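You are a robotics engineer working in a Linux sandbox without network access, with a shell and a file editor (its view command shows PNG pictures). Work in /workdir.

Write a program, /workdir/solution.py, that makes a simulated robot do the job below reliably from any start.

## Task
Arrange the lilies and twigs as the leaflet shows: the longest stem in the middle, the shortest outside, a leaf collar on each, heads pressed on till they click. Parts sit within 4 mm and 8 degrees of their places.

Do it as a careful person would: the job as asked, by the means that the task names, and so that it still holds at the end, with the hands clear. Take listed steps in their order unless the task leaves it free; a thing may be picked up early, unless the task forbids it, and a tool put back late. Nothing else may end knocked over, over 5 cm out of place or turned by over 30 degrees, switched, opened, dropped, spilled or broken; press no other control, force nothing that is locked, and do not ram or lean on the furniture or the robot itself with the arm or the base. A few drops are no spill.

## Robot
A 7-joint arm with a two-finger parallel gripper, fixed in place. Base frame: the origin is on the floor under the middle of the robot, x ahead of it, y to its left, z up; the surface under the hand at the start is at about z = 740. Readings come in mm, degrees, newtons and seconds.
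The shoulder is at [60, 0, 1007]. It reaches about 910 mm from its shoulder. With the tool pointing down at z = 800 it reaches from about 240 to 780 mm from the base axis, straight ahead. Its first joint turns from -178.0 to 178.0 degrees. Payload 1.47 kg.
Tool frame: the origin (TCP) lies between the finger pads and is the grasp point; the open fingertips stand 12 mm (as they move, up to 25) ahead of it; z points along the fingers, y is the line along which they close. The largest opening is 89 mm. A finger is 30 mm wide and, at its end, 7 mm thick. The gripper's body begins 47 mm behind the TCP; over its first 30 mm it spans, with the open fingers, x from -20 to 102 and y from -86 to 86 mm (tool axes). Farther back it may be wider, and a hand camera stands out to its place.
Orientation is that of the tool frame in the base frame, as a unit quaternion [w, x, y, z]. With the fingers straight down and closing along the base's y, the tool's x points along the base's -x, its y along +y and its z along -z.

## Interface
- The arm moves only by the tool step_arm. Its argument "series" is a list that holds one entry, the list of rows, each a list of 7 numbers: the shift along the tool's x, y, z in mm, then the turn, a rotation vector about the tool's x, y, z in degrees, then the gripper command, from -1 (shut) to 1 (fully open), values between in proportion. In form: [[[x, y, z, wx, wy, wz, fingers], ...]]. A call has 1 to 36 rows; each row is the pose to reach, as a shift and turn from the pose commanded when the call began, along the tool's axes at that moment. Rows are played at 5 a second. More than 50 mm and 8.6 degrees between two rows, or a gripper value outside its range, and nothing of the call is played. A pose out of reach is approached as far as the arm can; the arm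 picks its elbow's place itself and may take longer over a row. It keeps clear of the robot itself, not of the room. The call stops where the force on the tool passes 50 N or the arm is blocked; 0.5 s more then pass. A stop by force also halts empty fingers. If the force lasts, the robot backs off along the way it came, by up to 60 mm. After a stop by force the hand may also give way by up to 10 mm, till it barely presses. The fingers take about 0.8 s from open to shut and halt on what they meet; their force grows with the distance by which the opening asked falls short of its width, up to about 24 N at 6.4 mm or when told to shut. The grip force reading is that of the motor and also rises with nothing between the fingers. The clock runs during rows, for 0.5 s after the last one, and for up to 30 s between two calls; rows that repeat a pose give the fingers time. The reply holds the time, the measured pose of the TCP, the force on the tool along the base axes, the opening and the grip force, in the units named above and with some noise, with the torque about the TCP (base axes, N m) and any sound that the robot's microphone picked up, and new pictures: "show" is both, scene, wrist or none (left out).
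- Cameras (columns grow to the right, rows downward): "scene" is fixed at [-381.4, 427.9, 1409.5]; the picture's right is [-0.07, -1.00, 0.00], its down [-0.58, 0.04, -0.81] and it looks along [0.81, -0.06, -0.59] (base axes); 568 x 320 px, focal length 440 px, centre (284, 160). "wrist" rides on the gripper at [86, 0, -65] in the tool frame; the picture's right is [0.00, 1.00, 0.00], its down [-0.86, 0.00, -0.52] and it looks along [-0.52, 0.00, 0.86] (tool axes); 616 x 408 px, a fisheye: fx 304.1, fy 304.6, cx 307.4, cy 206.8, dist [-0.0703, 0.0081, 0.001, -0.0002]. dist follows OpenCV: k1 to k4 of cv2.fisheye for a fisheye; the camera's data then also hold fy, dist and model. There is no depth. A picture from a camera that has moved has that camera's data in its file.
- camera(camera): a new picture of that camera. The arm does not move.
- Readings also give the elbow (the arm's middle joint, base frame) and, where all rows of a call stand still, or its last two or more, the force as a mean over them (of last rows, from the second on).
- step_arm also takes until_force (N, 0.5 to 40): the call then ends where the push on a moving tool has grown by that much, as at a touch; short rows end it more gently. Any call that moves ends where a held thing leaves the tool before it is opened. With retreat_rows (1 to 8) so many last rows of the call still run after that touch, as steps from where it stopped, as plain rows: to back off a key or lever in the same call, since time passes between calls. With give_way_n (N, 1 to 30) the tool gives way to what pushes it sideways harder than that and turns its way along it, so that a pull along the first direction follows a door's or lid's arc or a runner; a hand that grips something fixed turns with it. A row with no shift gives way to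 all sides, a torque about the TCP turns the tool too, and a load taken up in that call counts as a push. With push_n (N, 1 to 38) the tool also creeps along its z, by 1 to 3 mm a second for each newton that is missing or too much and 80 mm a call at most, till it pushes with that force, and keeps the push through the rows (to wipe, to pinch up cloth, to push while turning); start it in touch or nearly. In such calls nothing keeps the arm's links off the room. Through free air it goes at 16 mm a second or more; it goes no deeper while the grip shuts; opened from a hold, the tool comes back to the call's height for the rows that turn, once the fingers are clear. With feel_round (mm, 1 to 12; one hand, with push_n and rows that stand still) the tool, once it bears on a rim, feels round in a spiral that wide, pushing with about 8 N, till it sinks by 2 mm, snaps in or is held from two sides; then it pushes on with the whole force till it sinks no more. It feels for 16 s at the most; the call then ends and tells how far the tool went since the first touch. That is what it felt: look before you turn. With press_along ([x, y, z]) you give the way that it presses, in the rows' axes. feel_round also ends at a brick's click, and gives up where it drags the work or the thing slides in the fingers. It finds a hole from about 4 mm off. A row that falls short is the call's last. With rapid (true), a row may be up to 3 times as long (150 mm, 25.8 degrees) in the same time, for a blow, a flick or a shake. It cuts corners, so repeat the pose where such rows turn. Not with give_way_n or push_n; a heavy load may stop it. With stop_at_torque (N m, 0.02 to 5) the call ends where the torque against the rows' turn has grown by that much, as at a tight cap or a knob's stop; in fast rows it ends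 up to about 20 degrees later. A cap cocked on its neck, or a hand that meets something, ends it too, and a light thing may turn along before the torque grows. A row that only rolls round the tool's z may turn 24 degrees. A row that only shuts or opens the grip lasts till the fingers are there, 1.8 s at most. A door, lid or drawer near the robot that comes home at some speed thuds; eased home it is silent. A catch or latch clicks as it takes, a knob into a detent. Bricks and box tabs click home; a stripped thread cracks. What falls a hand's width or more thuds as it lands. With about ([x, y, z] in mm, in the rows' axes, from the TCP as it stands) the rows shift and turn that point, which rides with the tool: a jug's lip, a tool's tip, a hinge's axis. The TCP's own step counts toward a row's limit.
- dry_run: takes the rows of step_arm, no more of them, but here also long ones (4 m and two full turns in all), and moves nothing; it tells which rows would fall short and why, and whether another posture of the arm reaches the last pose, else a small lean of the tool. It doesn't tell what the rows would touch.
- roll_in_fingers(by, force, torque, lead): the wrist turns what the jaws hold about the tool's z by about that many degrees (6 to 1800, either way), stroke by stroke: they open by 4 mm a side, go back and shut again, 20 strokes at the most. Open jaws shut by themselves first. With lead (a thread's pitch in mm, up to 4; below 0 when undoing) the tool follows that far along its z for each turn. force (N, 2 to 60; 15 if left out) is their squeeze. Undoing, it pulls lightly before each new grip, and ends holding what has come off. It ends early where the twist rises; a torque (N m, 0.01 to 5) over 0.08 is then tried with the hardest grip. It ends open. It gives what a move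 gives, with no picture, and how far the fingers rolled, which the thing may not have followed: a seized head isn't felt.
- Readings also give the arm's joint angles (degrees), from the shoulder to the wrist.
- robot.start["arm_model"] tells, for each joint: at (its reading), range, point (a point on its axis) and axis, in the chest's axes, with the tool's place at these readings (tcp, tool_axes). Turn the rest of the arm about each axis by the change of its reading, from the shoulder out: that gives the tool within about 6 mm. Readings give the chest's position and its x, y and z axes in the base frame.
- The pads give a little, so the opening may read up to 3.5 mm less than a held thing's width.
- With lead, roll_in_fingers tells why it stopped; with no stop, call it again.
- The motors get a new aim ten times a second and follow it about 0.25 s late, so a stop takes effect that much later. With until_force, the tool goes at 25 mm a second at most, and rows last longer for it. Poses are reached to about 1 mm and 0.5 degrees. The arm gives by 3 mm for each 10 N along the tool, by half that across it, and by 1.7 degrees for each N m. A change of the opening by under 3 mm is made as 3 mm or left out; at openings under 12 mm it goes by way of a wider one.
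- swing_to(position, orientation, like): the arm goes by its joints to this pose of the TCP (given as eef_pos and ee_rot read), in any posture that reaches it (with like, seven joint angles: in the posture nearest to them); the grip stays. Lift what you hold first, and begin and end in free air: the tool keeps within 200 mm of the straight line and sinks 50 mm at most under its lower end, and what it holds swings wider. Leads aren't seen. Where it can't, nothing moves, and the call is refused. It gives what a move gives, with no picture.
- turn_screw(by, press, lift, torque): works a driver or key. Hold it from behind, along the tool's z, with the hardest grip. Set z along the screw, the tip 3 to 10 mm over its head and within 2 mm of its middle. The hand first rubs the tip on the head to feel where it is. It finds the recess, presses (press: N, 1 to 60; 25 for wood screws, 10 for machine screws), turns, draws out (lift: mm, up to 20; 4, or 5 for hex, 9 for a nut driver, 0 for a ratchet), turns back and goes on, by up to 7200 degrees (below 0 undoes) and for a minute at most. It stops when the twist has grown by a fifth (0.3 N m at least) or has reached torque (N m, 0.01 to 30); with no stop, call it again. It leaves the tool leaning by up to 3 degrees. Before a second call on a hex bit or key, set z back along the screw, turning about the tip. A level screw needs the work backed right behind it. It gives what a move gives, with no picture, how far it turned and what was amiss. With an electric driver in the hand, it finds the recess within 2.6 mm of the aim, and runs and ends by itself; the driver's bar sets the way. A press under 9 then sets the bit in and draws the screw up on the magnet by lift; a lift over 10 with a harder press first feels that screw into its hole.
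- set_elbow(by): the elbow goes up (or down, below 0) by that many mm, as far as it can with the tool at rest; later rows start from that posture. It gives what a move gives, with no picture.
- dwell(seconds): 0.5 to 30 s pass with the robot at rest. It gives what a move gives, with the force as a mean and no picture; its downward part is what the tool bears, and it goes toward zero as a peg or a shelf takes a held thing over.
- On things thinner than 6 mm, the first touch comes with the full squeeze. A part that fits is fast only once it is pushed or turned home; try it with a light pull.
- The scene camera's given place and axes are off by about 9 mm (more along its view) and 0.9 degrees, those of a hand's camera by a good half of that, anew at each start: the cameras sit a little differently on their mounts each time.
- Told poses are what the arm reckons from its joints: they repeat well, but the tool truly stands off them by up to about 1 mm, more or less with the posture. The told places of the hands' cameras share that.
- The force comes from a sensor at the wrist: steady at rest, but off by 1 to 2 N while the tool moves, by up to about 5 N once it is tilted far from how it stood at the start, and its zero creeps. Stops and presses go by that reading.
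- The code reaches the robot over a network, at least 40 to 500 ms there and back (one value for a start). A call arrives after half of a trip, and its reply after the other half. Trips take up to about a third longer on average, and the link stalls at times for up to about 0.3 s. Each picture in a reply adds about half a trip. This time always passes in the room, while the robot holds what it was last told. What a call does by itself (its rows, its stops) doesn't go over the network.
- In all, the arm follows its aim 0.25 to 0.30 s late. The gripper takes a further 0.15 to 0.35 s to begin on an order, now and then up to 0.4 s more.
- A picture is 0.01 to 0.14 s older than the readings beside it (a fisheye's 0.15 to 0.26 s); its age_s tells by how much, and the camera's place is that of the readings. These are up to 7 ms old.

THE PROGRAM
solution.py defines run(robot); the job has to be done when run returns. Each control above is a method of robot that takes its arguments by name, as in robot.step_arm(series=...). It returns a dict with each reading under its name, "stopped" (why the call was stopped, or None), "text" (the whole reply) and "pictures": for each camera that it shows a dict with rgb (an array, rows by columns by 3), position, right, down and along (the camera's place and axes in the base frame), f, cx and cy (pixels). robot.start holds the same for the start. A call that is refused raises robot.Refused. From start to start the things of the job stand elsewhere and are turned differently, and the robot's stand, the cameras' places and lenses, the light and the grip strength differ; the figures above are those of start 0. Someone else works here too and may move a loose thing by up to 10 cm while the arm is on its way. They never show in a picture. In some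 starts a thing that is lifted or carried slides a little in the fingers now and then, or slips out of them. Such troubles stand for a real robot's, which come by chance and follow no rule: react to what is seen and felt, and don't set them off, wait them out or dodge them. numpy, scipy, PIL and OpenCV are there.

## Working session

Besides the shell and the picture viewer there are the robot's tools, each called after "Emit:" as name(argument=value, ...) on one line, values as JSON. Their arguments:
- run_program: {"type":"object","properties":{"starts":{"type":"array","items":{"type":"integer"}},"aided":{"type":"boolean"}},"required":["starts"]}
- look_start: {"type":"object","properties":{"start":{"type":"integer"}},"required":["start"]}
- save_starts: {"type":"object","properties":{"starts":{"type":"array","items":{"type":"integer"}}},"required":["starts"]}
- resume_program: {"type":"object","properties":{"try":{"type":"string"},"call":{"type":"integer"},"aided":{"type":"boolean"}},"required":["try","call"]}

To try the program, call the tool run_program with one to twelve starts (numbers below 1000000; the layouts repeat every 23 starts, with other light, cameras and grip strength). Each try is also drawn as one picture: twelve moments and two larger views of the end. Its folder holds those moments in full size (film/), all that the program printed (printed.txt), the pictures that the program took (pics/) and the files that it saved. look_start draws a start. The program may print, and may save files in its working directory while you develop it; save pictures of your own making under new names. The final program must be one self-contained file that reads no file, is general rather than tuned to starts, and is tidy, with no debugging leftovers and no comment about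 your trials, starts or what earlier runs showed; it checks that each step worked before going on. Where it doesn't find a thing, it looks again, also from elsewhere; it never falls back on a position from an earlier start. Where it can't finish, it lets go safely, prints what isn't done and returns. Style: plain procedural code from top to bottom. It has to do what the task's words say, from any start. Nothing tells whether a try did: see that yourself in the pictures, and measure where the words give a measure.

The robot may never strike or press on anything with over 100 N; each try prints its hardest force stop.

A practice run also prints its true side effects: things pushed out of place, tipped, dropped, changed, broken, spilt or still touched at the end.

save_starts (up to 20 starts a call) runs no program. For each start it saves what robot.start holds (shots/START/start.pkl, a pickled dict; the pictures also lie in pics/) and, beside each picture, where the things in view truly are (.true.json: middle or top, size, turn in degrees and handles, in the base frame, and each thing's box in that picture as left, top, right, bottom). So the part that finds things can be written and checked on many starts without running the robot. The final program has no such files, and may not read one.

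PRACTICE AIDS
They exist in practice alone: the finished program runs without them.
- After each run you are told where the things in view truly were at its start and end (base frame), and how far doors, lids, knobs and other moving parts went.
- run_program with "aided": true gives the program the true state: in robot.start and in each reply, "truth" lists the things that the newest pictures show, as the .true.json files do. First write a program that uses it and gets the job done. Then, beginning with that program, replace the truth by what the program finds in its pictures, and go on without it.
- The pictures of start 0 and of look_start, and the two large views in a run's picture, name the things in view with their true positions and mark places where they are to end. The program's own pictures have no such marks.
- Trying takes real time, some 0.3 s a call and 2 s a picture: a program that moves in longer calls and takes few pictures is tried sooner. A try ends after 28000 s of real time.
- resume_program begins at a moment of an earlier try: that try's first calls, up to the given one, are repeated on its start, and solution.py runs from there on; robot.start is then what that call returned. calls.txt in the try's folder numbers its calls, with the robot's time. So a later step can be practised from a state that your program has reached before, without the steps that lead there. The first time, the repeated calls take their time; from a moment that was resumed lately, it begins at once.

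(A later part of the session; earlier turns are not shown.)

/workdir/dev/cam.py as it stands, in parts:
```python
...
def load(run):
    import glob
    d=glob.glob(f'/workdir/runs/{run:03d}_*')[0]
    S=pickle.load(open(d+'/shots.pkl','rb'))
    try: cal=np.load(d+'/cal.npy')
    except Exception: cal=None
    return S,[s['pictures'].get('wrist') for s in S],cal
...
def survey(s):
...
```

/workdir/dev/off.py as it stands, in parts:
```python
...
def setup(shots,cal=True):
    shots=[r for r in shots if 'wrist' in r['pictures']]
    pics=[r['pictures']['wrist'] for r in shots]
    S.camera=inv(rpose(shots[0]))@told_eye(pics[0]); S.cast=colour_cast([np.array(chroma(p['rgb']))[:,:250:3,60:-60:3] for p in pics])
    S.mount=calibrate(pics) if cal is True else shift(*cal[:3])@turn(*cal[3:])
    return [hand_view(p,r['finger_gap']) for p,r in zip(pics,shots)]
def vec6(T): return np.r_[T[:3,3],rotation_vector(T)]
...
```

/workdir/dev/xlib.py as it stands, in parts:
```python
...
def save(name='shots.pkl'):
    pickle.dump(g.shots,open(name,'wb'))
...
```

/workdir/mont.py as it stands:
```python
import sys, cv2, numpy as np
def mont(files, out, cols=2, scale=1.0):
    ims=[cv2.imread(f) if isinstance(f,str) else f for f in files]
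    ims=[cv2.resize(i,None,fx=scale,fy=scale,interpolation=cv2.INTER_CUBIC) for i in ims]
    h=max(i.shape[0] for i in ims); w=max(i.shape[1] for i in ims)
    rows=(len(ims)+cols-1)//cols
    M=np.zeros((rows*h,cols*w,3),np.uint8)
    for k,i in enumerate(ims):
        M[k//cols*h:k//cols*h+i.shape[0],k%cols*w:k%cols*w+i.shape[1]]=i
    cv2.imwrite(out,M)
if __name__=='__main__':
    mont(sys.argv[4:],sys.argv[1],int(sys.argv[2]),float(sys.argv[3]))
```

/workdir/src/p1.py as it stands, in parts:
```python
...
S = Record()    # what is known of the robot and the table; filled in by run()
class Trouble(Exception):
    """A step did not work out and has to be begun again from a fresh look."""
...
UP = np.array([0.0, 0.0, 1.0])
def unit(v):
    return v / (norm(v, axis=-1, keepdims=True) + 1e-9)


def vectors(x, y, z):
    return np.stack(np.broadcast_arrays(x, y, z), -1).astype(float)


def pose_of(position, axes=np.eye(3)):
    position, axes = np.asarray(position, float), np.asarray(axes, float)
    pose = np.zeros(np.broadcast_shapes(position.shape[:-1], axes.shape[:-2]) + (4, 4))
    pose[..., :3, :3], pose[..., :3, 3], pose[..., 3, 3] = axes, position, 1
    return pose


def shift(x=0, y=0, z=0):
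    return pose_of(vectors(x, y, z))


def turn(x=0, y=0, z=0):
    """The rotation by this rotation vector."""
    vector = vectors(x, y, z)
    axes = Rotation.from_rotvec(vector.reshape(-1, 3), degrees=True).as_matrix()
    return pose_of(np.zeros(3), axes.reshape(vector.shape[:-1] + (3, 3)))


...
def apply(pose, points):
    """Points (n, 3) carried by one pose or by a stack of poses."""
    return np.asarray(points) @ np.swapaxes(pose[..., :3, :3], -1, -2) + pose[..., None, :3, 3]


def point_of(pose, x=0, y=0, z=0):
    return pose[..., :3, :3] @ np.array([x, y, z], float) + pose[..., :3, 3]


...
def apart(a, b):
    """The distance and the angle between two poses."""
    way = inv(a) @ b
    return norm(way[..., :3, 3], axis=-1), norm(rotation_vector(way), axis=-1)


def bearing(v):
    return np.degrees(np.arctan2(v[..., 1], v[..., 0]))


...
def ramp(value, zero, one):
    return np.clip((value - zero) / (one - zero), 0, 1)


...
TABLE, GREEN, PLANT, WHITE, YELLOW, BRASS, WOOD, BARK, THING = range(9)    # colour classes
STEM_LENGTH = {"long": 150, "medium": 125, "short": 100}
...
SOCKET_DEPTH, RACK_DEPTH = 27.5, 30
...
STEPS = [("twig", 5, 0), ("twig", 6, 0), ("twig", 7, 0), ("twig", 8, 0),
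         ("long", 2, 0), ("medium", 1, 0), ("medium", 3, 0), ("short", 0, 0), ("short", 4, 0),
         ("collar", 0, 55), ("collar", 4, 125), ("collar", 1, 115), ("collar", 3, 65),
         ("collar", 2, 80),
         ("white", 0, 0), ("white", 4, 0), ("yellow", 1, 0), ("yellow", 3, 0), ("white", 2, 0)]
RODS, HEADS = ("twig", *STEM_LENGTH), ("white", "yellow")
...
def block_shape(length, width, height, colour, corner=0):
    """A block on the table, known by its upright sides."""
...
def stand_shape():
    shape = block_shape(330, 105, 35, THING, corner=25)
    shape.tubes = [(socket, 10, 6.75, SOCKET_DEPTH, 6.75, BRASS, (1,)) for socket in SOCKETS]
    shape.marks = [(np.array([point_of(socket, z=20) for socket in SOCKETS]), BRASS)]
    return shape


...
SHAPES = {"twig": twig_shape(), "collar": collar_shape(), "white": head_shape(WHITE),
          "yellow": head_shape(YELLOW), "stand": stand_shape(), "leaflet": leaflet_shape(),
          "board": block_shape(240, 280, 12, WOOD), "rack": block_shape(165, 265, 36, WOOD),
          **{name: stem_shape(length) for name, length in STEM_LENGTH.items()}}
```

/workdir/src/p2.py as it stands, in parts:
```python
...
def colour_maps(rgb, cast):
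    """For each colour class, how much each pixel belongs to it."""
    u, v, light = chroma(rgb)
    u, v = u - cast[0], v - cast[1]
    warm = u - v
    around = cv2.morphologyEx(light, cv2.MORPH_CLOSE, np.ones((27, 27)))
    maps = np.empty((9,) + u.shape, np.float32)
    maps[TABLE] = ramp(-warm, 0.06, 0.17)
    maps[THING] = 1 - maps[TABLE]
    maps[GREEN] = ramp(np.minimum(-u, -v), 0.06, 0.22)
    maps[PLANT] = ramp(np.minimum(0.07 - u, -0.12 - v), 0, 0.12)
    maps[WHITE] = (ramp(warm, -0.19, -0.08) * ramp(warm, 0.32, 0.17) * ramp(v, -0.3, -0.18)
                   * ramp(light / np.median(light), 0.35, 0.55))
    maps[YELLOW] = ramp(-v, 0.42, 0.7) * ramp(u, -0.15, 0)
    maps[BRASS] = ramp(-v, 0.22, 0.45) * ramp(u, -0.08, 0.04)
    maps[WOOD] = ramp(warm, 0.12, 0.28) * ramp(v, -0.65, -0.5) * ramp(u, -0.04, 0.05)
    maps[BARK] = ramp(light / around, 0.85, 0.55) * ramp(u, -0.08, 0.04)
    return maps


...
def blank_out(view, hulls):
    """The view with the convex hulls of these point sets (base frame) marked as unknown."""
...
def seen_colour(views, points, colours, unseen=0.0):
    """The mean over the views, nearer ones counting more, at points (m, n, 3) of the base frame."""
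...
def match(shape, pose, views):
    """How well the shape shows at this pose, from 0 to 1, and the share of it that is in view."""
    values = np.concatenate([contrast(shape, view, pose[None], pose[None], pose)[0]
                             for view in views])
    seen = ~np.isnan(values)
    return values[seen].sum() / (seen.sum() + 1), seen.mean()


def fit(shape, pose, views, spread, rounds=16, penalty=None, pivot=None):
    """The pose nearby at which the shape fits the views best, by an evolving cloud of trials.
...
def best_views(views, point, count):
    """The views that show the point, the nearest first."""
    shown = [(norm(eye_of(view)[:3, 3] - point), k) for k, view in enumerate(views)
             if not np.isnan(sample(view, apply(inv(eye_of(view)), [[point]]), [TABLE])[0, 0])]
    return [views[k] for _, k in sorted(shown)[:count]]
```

View /workdir/v/a.png

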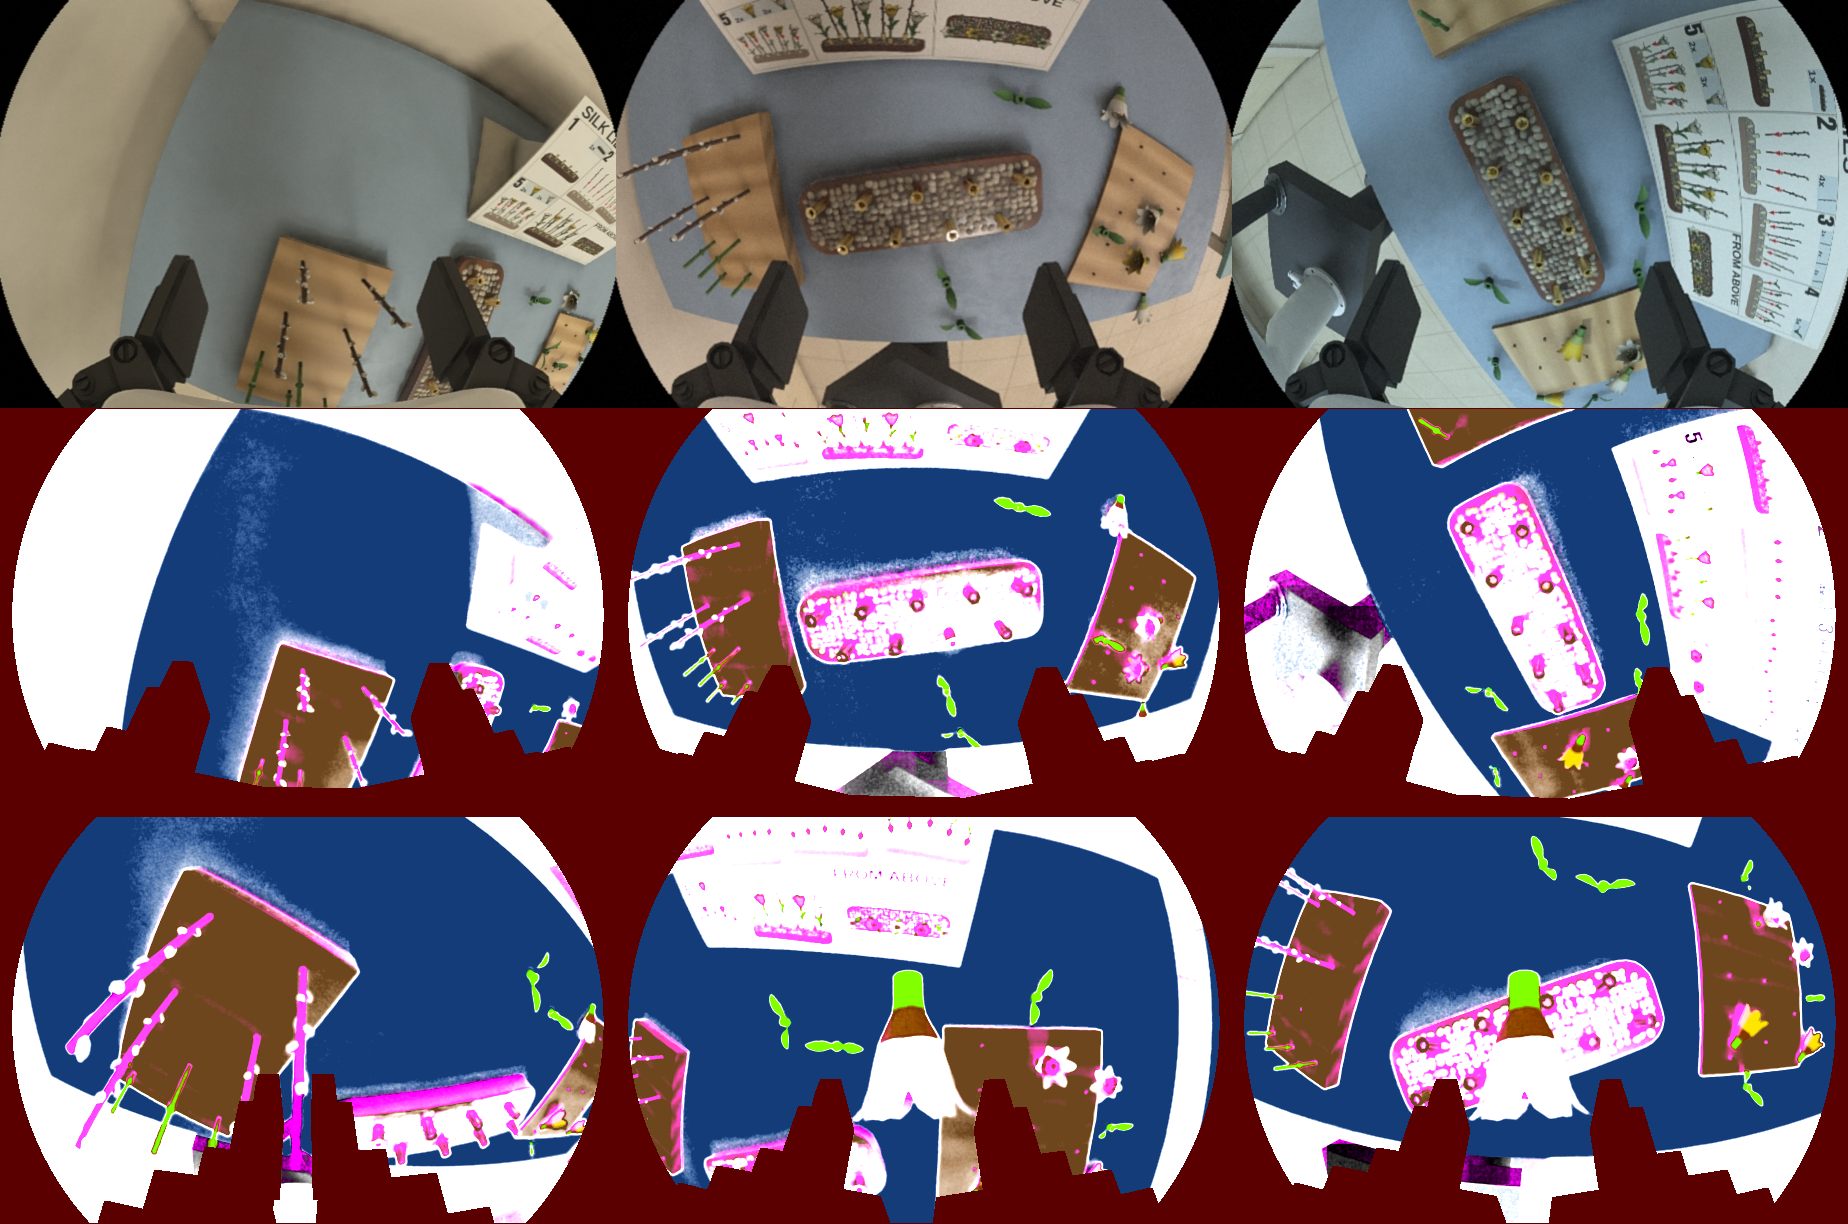

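```bash
cd /workdir; python - <<'E'
s=open('src/p2.py').read()
s=s.replace("maps[TABLE] = ramp(-warm, 0.06, 0.17)","maps[TABLE] = ramp(-warm, 0.05, 0.15)").replace("maps[WOOD] = ramp(warm, 0.12, 0.28)","maps[WOOD] = ramp(warm, 0.04, 0.22)").replace("* ramp(u, -0.04, 0.05)\n    maps[BARK]","* ramp(u, -0.05, 0.03)\n    maps[BARK]")
open('src/p2.py','w').write(s)
s=open('src/p1.py').read()
s=s.replace("block_shape(330, 105, 35, THING, corner=25)","block_shape(330, 105, 35, WOOD, corner=25)")
open('src/p1.py','w').write(s)
E
cat > src/p4.py <<'E'


# ---------------------------------------------------------------- finding things

GOOD_MATCH = 0.3
FOOTPRINTS = {"board": (-120, -140, 120, 140), "rack": (-82, -132, 82, 132),
              "stand": (-165, -52, 165, 52), "leaflet": (-210, 0, 210, 195)}


def level_grid(centre, radius, pitch, height):
    steps = np.arange(-radius, radius + 1, pitch)
    return vectors(centre[0] + steps[None], centre[1] + steps[:, None], height)


def in_rectangle(points, rectangle, margin=0):
    x0, y0, x1, y1 = np.add(rectangle, [-margin, -margin, margin, margin])
    x, y = points[..., 0], points[..., 1]
    return (x > x0) & (x < x1) & (y > y0) & (y < y1)


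def over_fixture(name, points, margin=0):
    return in_rectangle(apply(inv(S.fixtures[name]), points), FOOTPRINTS[name], margin)


def depth_in(polygon, points):
    """How far inside a convex polygon the points lie, seen from above."""
    edges = np.roll(polygon, -1, 0) - polygon
    inward = unit(edges[:, ::-1] * [-1, 1])
    return (points[..., :2] @ inward.T - (inward * polygon).sum(1)).min(-1)


def hull_of(points):
    hull = cv2.convexHull(np.ascontiguousarray(points[:, :2], np.float32))
    return cv2.approxPolyDP(hull, 8, True)[:, 0].astype(float)


def find_table(views):
    """The outline of the table top."""
    grid = level_grid((400, 0), 1200, 10, S.table)
    top = (seen_colour(views, grid, TABLE) > 0.7) & (norm(grid[..., :2], axis=-1) > 170)
    top = cv2.morphologyEx(top.astype(np.uint8), cv2.MORPH_OPEN, np.ones((3, 3)))
    count, labels = cv2.connectedComponents(cv2.dilate(top, np.ones((11, 11))))
    if count < 2:
        raise Trouble("the table was not seen")
    return hull_of(grid[(labels == np.bincount(labels[top > 0]).argmax()) & (top > 0)])


def support_height(points):
    """The height of what lies under these points."""
    height = np.full(points.shape[:-1], float(S.table))
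    for name, rise in (("board", 12), ("rack", 36), ("stand", 42)):
        height[over_fixture(name, points)] = S.table + rise
    return height


def find_fixture(name, views, centre, radius):
    """The pose of the board, the rack, the stand or the leaflet, or None."""
    colour, rise, box = {"board": (WOOD, 12, FOOTPRINTS[name]), "rack": (WOOD, 30, FOOTPRINTS[name]),
                         "stand": (THING, 30, FOOTPRINTS[name]),
                         "leaflet": (THING, 0, (-210, 0, 210, 70))}[name]
    grid = level_grid(centre, radius + 240, 6, S.table + rise)
    shown = seen_colour(views, grid, colour, unseen=0.4) - 0.4
    shown[depth_in(S.outline, grid) < 10] = -0.2
    for other in set(S.fixtures) - {name}:
        shown[over_fixture(other, grid, 8)] = -0.2
    cells, best = level_grid((0, 0), 240, 6, 0), (-np.inf, None)
    for yaw in range(0, 360 if name == "leaflet" else 180, 5):
        local = apply(turn(z=-yaw), cells)
        inside = in_rectangle(local, box)
        band = in_rectangle(local, box, 24) & ~inside
        if name == "leaflet":
            band &= local[..., 1] < box[3]
        score = cv2.filter2D(shown, -1, inside / inside.sum() - band / band.sum())[40:-40, 40:-40]
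        if score.max() > best[0]:
            x, y, _ = grid[40:-40, 40:-40].reshape(-1, 3)[score.argmax()]
            best = score.max(), shift(x, y, S.table) @ turn(z=yaw)
    views = best_views(views, best[1][:3, 3], 6)
    if not views:
        return None
    poses = [fit(SHAPES[name], best[1] @ turn(z=flip), views, (5, 5, 0, 0, 0, 2))
             for flip in ((0, 180) if name == "stand" else (0,))]
    scores = [match(SHAPES[name], pose, views)[0] for pose in poses]
    return poses[np.argmax(scores)] if max(scores) > 0.2 else None


def place_of(part):
    """The pose of a part; one that is in place rides with the stand."""
    return part.pose if part.step is None else S.fixtures["stand"] @ part.pose


def middle_of(part):
    return point_of(place_of(part), z=SHAPES[part.kind].middle)


def hull_points(kind, pose):
    balls = SHAPES[kind].balls
    return apply(pose, (balls[:, None, :3] + balls[:, None, 3:] * np.vstack(
        [np.eye(3), -np.eye(3)])).reshape(-1, 3))


def without(views, parts):
    """The views with these parts marked as unknown."""
    return [blank_out(view, [hull_points(part.kind, place_of(part)) for part in parts])
            for view in views]


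def resting_poses(kind):
    """The ways in which a loose part may rest, over the origin, with the turns worth trying."""
    every = np.arange(0, 360, 15)
    if kind in RODS:
        return [(shift(z=-RACK_DEPTH), [0]),
                (shift(z=4) @ turn(y=90) @ shift(z=-50), np.arange(0, 360, 3))]
    if kind == "collar":
        return [(np.eye(4), every[:12]), (shift(z=7) @ turn(x=90) @ shift(z=-8), every)]
    return [(shift(x=-9, z=6.5) @ turn(y=73.5) @ turn(z=30), every), (np.eye(4), [0, 30]),
            (shift(z=63) @ turn(x=180), [0, 30])]


def evidence(kind, poses, views):
    """How well even the worst of the part's marks show their colours at each pose."""
    marks = SHAPES[kind].marks
    colours = np.concatenate([np.full(len(points), colour) for points, colour in marks])
    values = seen_colour(views, apply(poses, np.vstack([points for points, _ in marks])), colours)
    return np.sort(values, axis=1)[:, :len(colours) // 3].mean(1)


def refit(kind, pose, views, spread=3.0, lean=6.0):
    """The pose of a part that is roughly known, and how well it matches there."""
    shape = SHAPES[kind]
    if kind == "twig":
        pose = fit(shape, pose, views, (spread, spread, spread / 2, lean / 3, lean / 3, 0), 8)
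        pose = max(pose @ turn(z=np.arange(0, 360, 15)), key=lambda p: match(shape, p, views)[0])
        spread = 1.0
    lean = lean / 3 if kind in RODS else lean
    spin = 0 if kind in STEM_LENGTH else 12
    pose = fit(shape, pose, views, (spread, spread, spread, lean, lean, spin))
    return pose, match(shape, pose, views)[0]


def guesses(kind, views, seeds):
    """Likely poses of a part of this kind, the most likely first."""
    found = []
    for rest, yaws in resting_poses(kind):
        colour = BARK if kind == "twig" else GREEN
        rise = point_of(rest, z=50 if kind in RODS else 8)[2]
        if (colour, rise) not in seeds:
            seeds[colour, rise] = seen_colour(views, seeds["all"][:, None] + rise * UP, colour)[:, 0]
        shown = seeds[colour, rise]
        if rest[2, 3] < 0:
            shown = shown * over_fixture("rack", seeds["all"])
        chosen = np.argsort(-shown)[:min(20000 // len(yaws), (shown > 0.4).sum())]
        found.append((pose_of(seeds["all"][chosen])[:, None] @ turn(z=yaws) @ rest).reshape(-1, 4, 4))
    return np.concatenate(found)


def missing(kind):
    return sum(step[0] == kind for step in STEPS) - sum(part.kind == kind for part in S.parts)


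def find_parts(views, centre, radius):
    """Searches the views round this place for all parts whose whereabouts are not known."""
    grid = level_grid(centre, radius, 3, 0).reshape(-1, 3)
    grid = grid[(depth_in(S.outline, grid) > -25) & ~over_fixture("leaflet", grid, -5)]
    grid[:, 2] = support_height(grid)
    seeds = {"all": grid}
    views = without(views, S.parts)
    for kind in ("twig", "long", "medium", "short", "yellow", "white", "collar"):
        poses = guesses(kind, views, seeds) if missing(kind) > 0 and len(grid) else []
        for _ in range(missing(kind) + 3):
            if not len(poses) or not missing(kind):
                break
            scores = evidence(kind, poses, views)
            poses = poses[np.argsort(-scores)[:min(4000, (scores > 0.2).sum())]]
            if not len(poses):
                break
            near = best_views(views, point_of(poses[0], z=SHAPES[kind].middle), 5)
            pose, score = refit(kind, poses[0], near, 3, 8) if near else (poses[0], 0)
            if score > GOOD_MATCH and evidence(kind, pose[None], views)[0] > 0.3:
                S.parts.append(Record(kind=kind, pose=pose, step=None, failures=0, score=score))
                views = without(views, S.parts[-1:])
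            distance, angle = apart(poses[0], poses)
            poses = poses[(distance > 12) | (angle > 45)]
E
cat > dev/t1.py <<'E'
exec(open('/workdir/dev/off.py').read())
import os
def prep(s):
    sh,T=survey(s); f=f'/workdir/dev/cal{s}.npy'
    V=setup(sh,np.load(f) if os.path.exists(f) else True); np.save(f,vec6(S.mount))
    S.table=740; S.fixtures={}; S.parts=[]; S.outline=find_table(V)
    return V,T
NAME={'twig':'twig','long':'long','medium':'medium','short':'short','collar':'collar','white':'white','yellow':'yellow'}
if __name__=='__main__':
  for s in map(int,sys.argv[1:]):
    t=time.time(); V,T=prep(s)
    for n in ('board','rack','stand','leaflet'):
        S.fixtures[n]=find_fixture(n,V,(500,0),800)
    t1=time.time()
    st=[x for x in T if 'stand' in x['name']][0]; P=S.fixtures['stand']
    find_parts(V,(450,0),950)
    err={}
    for x in T:
        k=[k for k in NAME if k in x['name']]
        if not k: continue
        k=k[0]; c={'twig':106.5,'collar':15.3,'white':31.5,'yellow':31.5}.get(k) or STEM_LENGTH[k]/2
        d=min([norm(point_of(p.pose,z=c)-x['centre']) for p in S.parts if p.kind==k]+[999]); err[k]=max(err.get(k,0),d)
    print(s,'fix',' '.join('%.2f'%match(SHAPES[n],p,best_views(V,p[:3,3],6))[0] for n,p in S.fixtures.items()),'stand',P[:2,3]-st['centre'][:2],'%.1f'%((bearing(P[:3,0])-st['yaw']+180)%360-180),'miss',{k:missing(k) for k in NAME if missing(k)},
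      'err',' '.join('%s %.1f'%(k[0],e) for k,e in err.items()),'min',' '.join('%s %.2f'%(k[0],min([p.score for p in S.parts if p.kind==k]+[9])) for k in NAME),'t %.0f %.0f'%(t1-t,time.time()-t1),flush=True)
    pickle.dump((S.fixtures,S.parts,S.outline),open(f'/workdir/dev/world{s}.pkl','wb'))
E
export OMP_NUM_THREADS=1 OPENBLAS_NUM_THREADS=1; python dev/t1.py 0 2 & python dev/t1.py 5 13; wait
```

```text
5 fix 0.82 0.75 0.62 0.81 stand [ 0.8  -0.12] -0.6 miss {'long': 1, 'collar': 2, 'white': 2} err s 4.7 c 234.2 m 539.4 l 999.0 t 1.2 w 302.7 y 3.8 min t 0.61 l 9.00 m 0.37 s 0.32 c 0.47 w 0.45 y 0.36 t 9 7
0 fix 0.85 0.74 0.60 0.83 stand [0.78 0.44] -0.3 miss {'long': 1, 'medium': 1, 'yellow': 1} err s 4.7 c 2.1 m 134.5 l 999.0 t 2.5 w 1.6 min t 0.56 l 9.00 m 0.47 s 0.32 c 0.53 w 0.38 y 0.53 t 10 9
13 fix 0.77 0.77 0.58 0.78 stand [-0.24 -1.97] 0.0 miss {'collar': 3} err s 546.5 c 226.2 m 118.0 l 59.0 t 1.6 w 1.8 min t 0.58 l 0.40 m 0.33 s 0.33 c 0.51 w 0.39 y 0.41 t 8 7
2 fix 0.84 0.74 0.63 0.82 stand [ 0.29 -1.35] -0.3 miss {'long': 1, 'medium': 2, 'short': 1, 'collar': 2, 'yellow': 1} err c 122.3 t 1.5 w 2.8 y 424.5 s 460.0 m 999.0 l 999.0 min t 0.53 l 9.00 m 9.00 s 0.32 c 0.38 w 0.43 y 0.42 t 8 7
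```

```bash
cd /workdir; ls; ls dev src; wc -l src/*; cat src/p1.py
```

```text
dev
mont.py
pics
runs
shots
solution.py
src
start0
tab.py
v
dev:
ba.py
cal0.npy
cal13.npy
cal2.npy
cal5.npy
cam.py
e1.py
e2.py
e3.py
e4.py
e5.py
e6.py
e7.py
kin.py
off.py
s5.py
sheet.py
t1.py
world0.pkl
world13.pkl
world2.pkl
world5.pkl
xlib.py

src:
p1.py
p2.py
p3.py
p4.py
  228 src/p1.py
  254 src/p2.py
   32 src/p3.py
  182 src/p4.py
  696 total
"""Arranges silk lilies and willow twigs in their stand, in the order of the leaflet.

Lengths are in mm and angles in degrees. A pose is a 4 x 4 matrix, in the base frame unless
said otherwise. A part's origin is the middle of its foot and its z runs along its axis.
"""
from types import SimpleNamespace as Record

import cv2
import numpy as np
from numpy.linalg import inv, norm
from scipy.optimize import least_squares
from scipy.spatial.transform import Rotation

S = Record()    # what is known of the robot and the table; filled in by run()


class Trouble(Exception):
    """A step did not work out and has to be begun again from a fresh look."""


# ---------------------------------------------------------------- geometry

UP = np.array([0.0, 0.0, 1.0])


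def unit(v):
    return v / (norm(v, axis=-1, keepdims=True) + 1e-9)


def vectors(x, y, z):
    return np.stack(np.broadcast_arrays(x, y, z), -1).astype(float)


def pose_of(position, axes=np.eye(3)):
    position, axes = np.asarray(position, float), np.asarray(axes, float)
    pose = np.zeros(np.broadcast_shapes(position.shape[:-1], axes.shape[:-2]) + (4, 4))
    pose[..., :3, :3], pose[..., :3, 3], pose[..., 3, 3] = axes, position, 1
    return pose


def shift(x=0, y=0, z=0):
    return pose_of(vectors(x, y, z))


def turn(x=0, y=0, z=0):
    """The rotation by this rotation vector."""
    vector = vectors(x, y, z)
    axes = Rotation.from_rotvec(vector.reshape(-1, 3), degrees=True).as_matrix()
    return pose_of(np.zeros(3), axes.reshape(vector.shape[:-1] + (3, 3)))


def rotation_vector(pose):
    return Rotation.from_matrix(pose[..., :3, :3]).as_rotvec(degrees=True)


def apply(pose, points):
    """Points (n, 3) carried by one pose or by a stack of poses."""
    return np.asarray(points) @ np.swapaxes(pose[..., :3, :3], -1, -2) + pose[..., None, :3, 3]


def point_of(pose, x=0, y=0, z=0):
    return pose[..., :3, :3] @ np.array([x, y, z], float) + pose[..., :3, 3]


def between(a, b, shares):
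    """Poses on the straight way from a to b."""
    way = inv(a) @ b
    shares = np.asarray(shares, float)[:, None]
    return a @ pose_of(shares * way[:3, 3]) @ turn(*(shares * rotation_vector(way)).T)


def apart(a, b):
    """The distance and the angle between two poses."""
    way = inv(a) @ b
    return norm(way[..., :3, 3], axis=-1), norm(rotation_vector(way), axis=-1)


def bearing(v):
    return np.degrees(np.arctan2(v[..., 1], v[..., 0]))


def cos(angle):
    return np.cos(np.radians(angle))


def sin(angle):
    return np.sin(np.radians(angle))


def combinations(*values):
    """Every combination of the values, as one flat array for each argument."""
    return [a.ravel() for a in np.meshgrid(*values, indexing="ij")]


def ramp(value, zero, one):
    return np.clip((value - zero) / (one - zero), 0, 1)


# ---------------------------------------------------------------- the parts and the fixtures

TABLE, GREEN, PLANT, WHITE, YELLOW, BRASS, WOOD, BARK, THING = range(9)    # colour classes

STEM_LENGTH = {"long": 150, "medium": 125, "short": 100}
TWIG_LENGTH = 209.5
BUD_HEIGHTS = np.array([71, 91, 107, 122, 140, 156, 172, 190, 206])
BUD_ANGLES = 137.5 * np.arange(9)
SOCKET_DEPTH, RACK_DEPTH = 27.5, 30
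COLLAR_DROP = 52.5    # a collar rests this far under the top of its stem
HEAD_DEPTH = 12.5     # a head has clicked when the stem is this deep in it

# The sockets in the stand's frame: x and y of the mouth, then the lean toward x and toward y.
SOCKET_TABLE = [(-131.5, -22, -10, 0), (-65.5, -22, -5, 0), (0, -22, 0, 0), (65.5, -22, 5, 0),
                (131.5, -22, 10, 0), (-102.5, 30, -7, 7), (-34.7, 30, -3, 7), (34.7, 30, 3, 7),
                (102.5, 30, 7, 7)]
SOCKETS = [shift(x, y, 65.5) @ turn(-back, side) @ shift(z=-SOCKET_DEPTH)
           for x, y, side, back in SOCKET_TABLE]

# The leaflet's steps: which part goes to which socket, and how it is turned there.
STEPS = [("twig", 5, 0), ("twig", 6, 0), ("twig", 7, 0), ("twig", 8, 0),
         ("long", 2, 0), ("medium", 1, 0), ("medium", 3, 0), ("short", 0, 0), ("short", 4, 0),
         ("collar", 0, 55), ("collar", 4, 125), ("collar", 1, 115), ("collar", 3, 65),
         ("collar", 2, 80),
         ("white", 0, 0), ("white", 4, 0), ("yellow", 1, 0), ("yellow", 3, 0), ("white", 2, 0)]
RODS, HEADS = ("twig", *STEM_LENGTH), ("white", "yellow")

# A shape is made of:
#   tubes: bodies of revolution (pose, h0, r0, h1, r1, colour, ends that show against others),
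#   rims:  fixed edge points (points, outward directions, colour),
#   marks: points that show a colour (points, colour),
#   balls: spheres (x, y, z, radius) that fill it.


def balls_along(profile, pitch=5):
    heights, radii = np.transpose(profile)
    h = np.linspace(heights[0], heights[-1], int(np.ptp(heights) / pitch) + 2)
    return np.column_stack([0 * h, 0 * h, h, np.interp(h, heights, radii)])


def blade(profile, angles):
    """The edges, their outward directions and the ribs of leaves set round the axis.

    The profile lists radius, height and half width from the root to the tip."""
    r, h, w = np.transpose(profile)
    tip = unit(vectors(r[-1] - r[-2], 0, h[-1] - h[-2]))
    edge = np.vstack([vectors(r, w, h)[:-1], vectors(r, -w, h)[:-1], [[r[-1], 0, h[-1]]]])
    out = np.vstack([[[0, 1, 0]] * (len(r) - 1), [[0, -1, 0]] * (len(r) - 1), [tip]])
    spins = turn(z=angles)
    return [apply(spins, p).reshape(-1, 3) for p in (edge, out, vectors(r, 0, h)[:-1])]


def stem_shape(length):
    bead = length - 53
    return Record(tubes=[(np.eye(4), 0, 3, length, 3, GREEN, (0, 1)),
                         (np.eye(4), bead - 2.5, 5, bead - 1, 5, GREEN, ())],
                  rims=[], marks=[(vectors(0, 0, np.arange(length - 4, 32, -8)), GREEN)],
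                  balls=np.vstack([balls_along([(3, 3), (length - 2, 3)]), [0, 0, bead - 2, 5.5]]),
                  middle=length / 2, band=2)


def twig_shape():
    buds = vectors(4.8 * cos(BUD_ANGLES), 4.8 * sin(BUD_ANGLES), BUD_HEIGHTS)
    bare = np.r_[38, 48, 58, (BUD_HEIGHTS[1:] + BUD_HEIGHTS[:-1]) / 2]
    return Record(tubes=[(np.eye(4), 0, 3, TWIG_LENGTH, 2.2, BARK, (0, 1))], rims=[], buds=buds,
                  marks=[(vectors(0, 0, bare), BARK)],
                  balls=np.vstack([balls_along([(3, 3), (TWIG_LENGTH - 1, 2.3)]),
                                   np.column_stack([buds, np.full(9, 3.2)])]),
                  middle=TWIG_LENGTH / 2, band=2)


def collar_shape():
    leaf = [(12, 10.5, 3.6), (17, 15.8, 5.6), (22, 20.3, 7), (27, 24, 7.3), (32, 27, 6.2),
            (37, 29, 3.6), (42, 30, 0)]
    edge, out, rib = blade(leaf, [0, 180])
    fill = np.vstack([edge * [1, 0.6, 1], rib])
    return Record(tubes=[(np.eye(4), 0, 7, 16, 7, GREEN, (0, 1))], rims=[(edge, out, GREEN)],
                  marks=[(np.vstack([rib, vectors([4, -4, 0, 0], [0, 0, 4, -4], 8)]), GREEN)],
                  balls=np.vstack([balls_along([(5, 7), (11, 7)]),
                                   np.column_stack([fill, np.full(len(fill), 2.5)])]),
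                  middle=12, band=2)


def head_shape(colour):
    edge, out, rib = blade([(20.5, 56, 7.5), (23.5, 60, 4.8), (28, 63, 0)], np.arange(0, 360, 60))
    cup = np.vstack([vectors(r * cos(np.arange(0, 360, 90)), r * sin(np.arange(0, 360, 90)), h)
                     for r, h in ((8, 40), (12, 50))])
    fill = np.vstack([edge, rib])
    return Record(tubes=[(np.eye(4), 0, 6.75, 18, 6.75, GREEN, (0, 1)),
                         (np.eye(4), 18, 7, 31, 12.5, PLANT, (1,)),
                         (np.eye(4), 31, 12.5, 53, 19.5, colour, ())],
                  rims=[(edge, out, colour)],
                  marks=[(vectors([3, -3, 0, 0, 0], [0, 0, 3, -3, 0], [8, 8, 8, 8, 3]), GREEN),
                         (vectors([5, -5, 0, 0], [0, 0, 5, -5], 22), PLANT), (cup, colour)],
                  balls=np.vstack([balls_along([(5, 6.75), (17, 6.75), (31, 12), (48, 17)]),
                                   np.column_stack([fill, np.full(len(fill), 2)])]),
                  middle=30, band=2)


def block_shape(length, width, height, colour, corner=0):
    """A block on the table, known by its upright sides."""
    x, y = np.linspace(-1, 1, 14) * (length / 2 - corner - 4), np.linspace(-1, 1, 10) * (
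        width / 2 - corner - 4)
    edge = np.vstack([vectors(x, width / 2, 0), vectors(x, -width / 2, 0),
                      vectors(length / 2, y, 0), vectors(-length / 2, y, 0)])
    out = np.repeat([[0, 1, 0], [0, -1, 0], [1, 0, 0], [-1, 0, 0]], [14, 14, 10, 10], axis=0)
    return Record(tubes=[], rims=[], marks=[], sides=(edge, out, colour),
                  size=np.array([length, width, height]), middle=0, band=7)


def stand_shape():
    shape = block_shape(330, 105, 35, WOOD, corner=25)
    shape.tubes = [(socket, 10, 6.75, SOCKET_DEPTH, 6.75, BRASS, (1,)) for socket in SOCKETS]
    shape.marks = [(np.array([point_of(socket, z=20) for socket in SOCKETS]), BRASS)]
    return shape


def leaflet_shape():
    """The leaflet's origin is the middle of its front edge; its face leans back along y."""
    x, rise = np.linspace(-200, 200, 20), np.linspace(10, 250, 12)
    edge = np.vstack([vectors(x, 0, 1), vectors(210, 0.6 * rise, rise),
                      vectors(-210, 0.6 * rise, rise)])
    out = np.repeat([[0, -1, 0], [1, 0, 0], [-1, 0, 0]], [20, 12, 12], axis=0)
    return Record(tubes=[], rims=[(edge, out, THING)], marks=[], middle=0, band=8)


SHAPES = {"twig": twig_shape(), "collar": collar_shape(), "white": head_shape(WHITE),
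          "yellow": head_shape(YELLOW), "stand": stand_shape(), "leaflet": leaflet_shape(),
          "board": block_shape(240, 280, 12, WOOD), "rack": block_shape(165, 265, 36, WOOD),
          **{name: stem_shape(length) for name, length in STEM_LENGTH.items()}}
```

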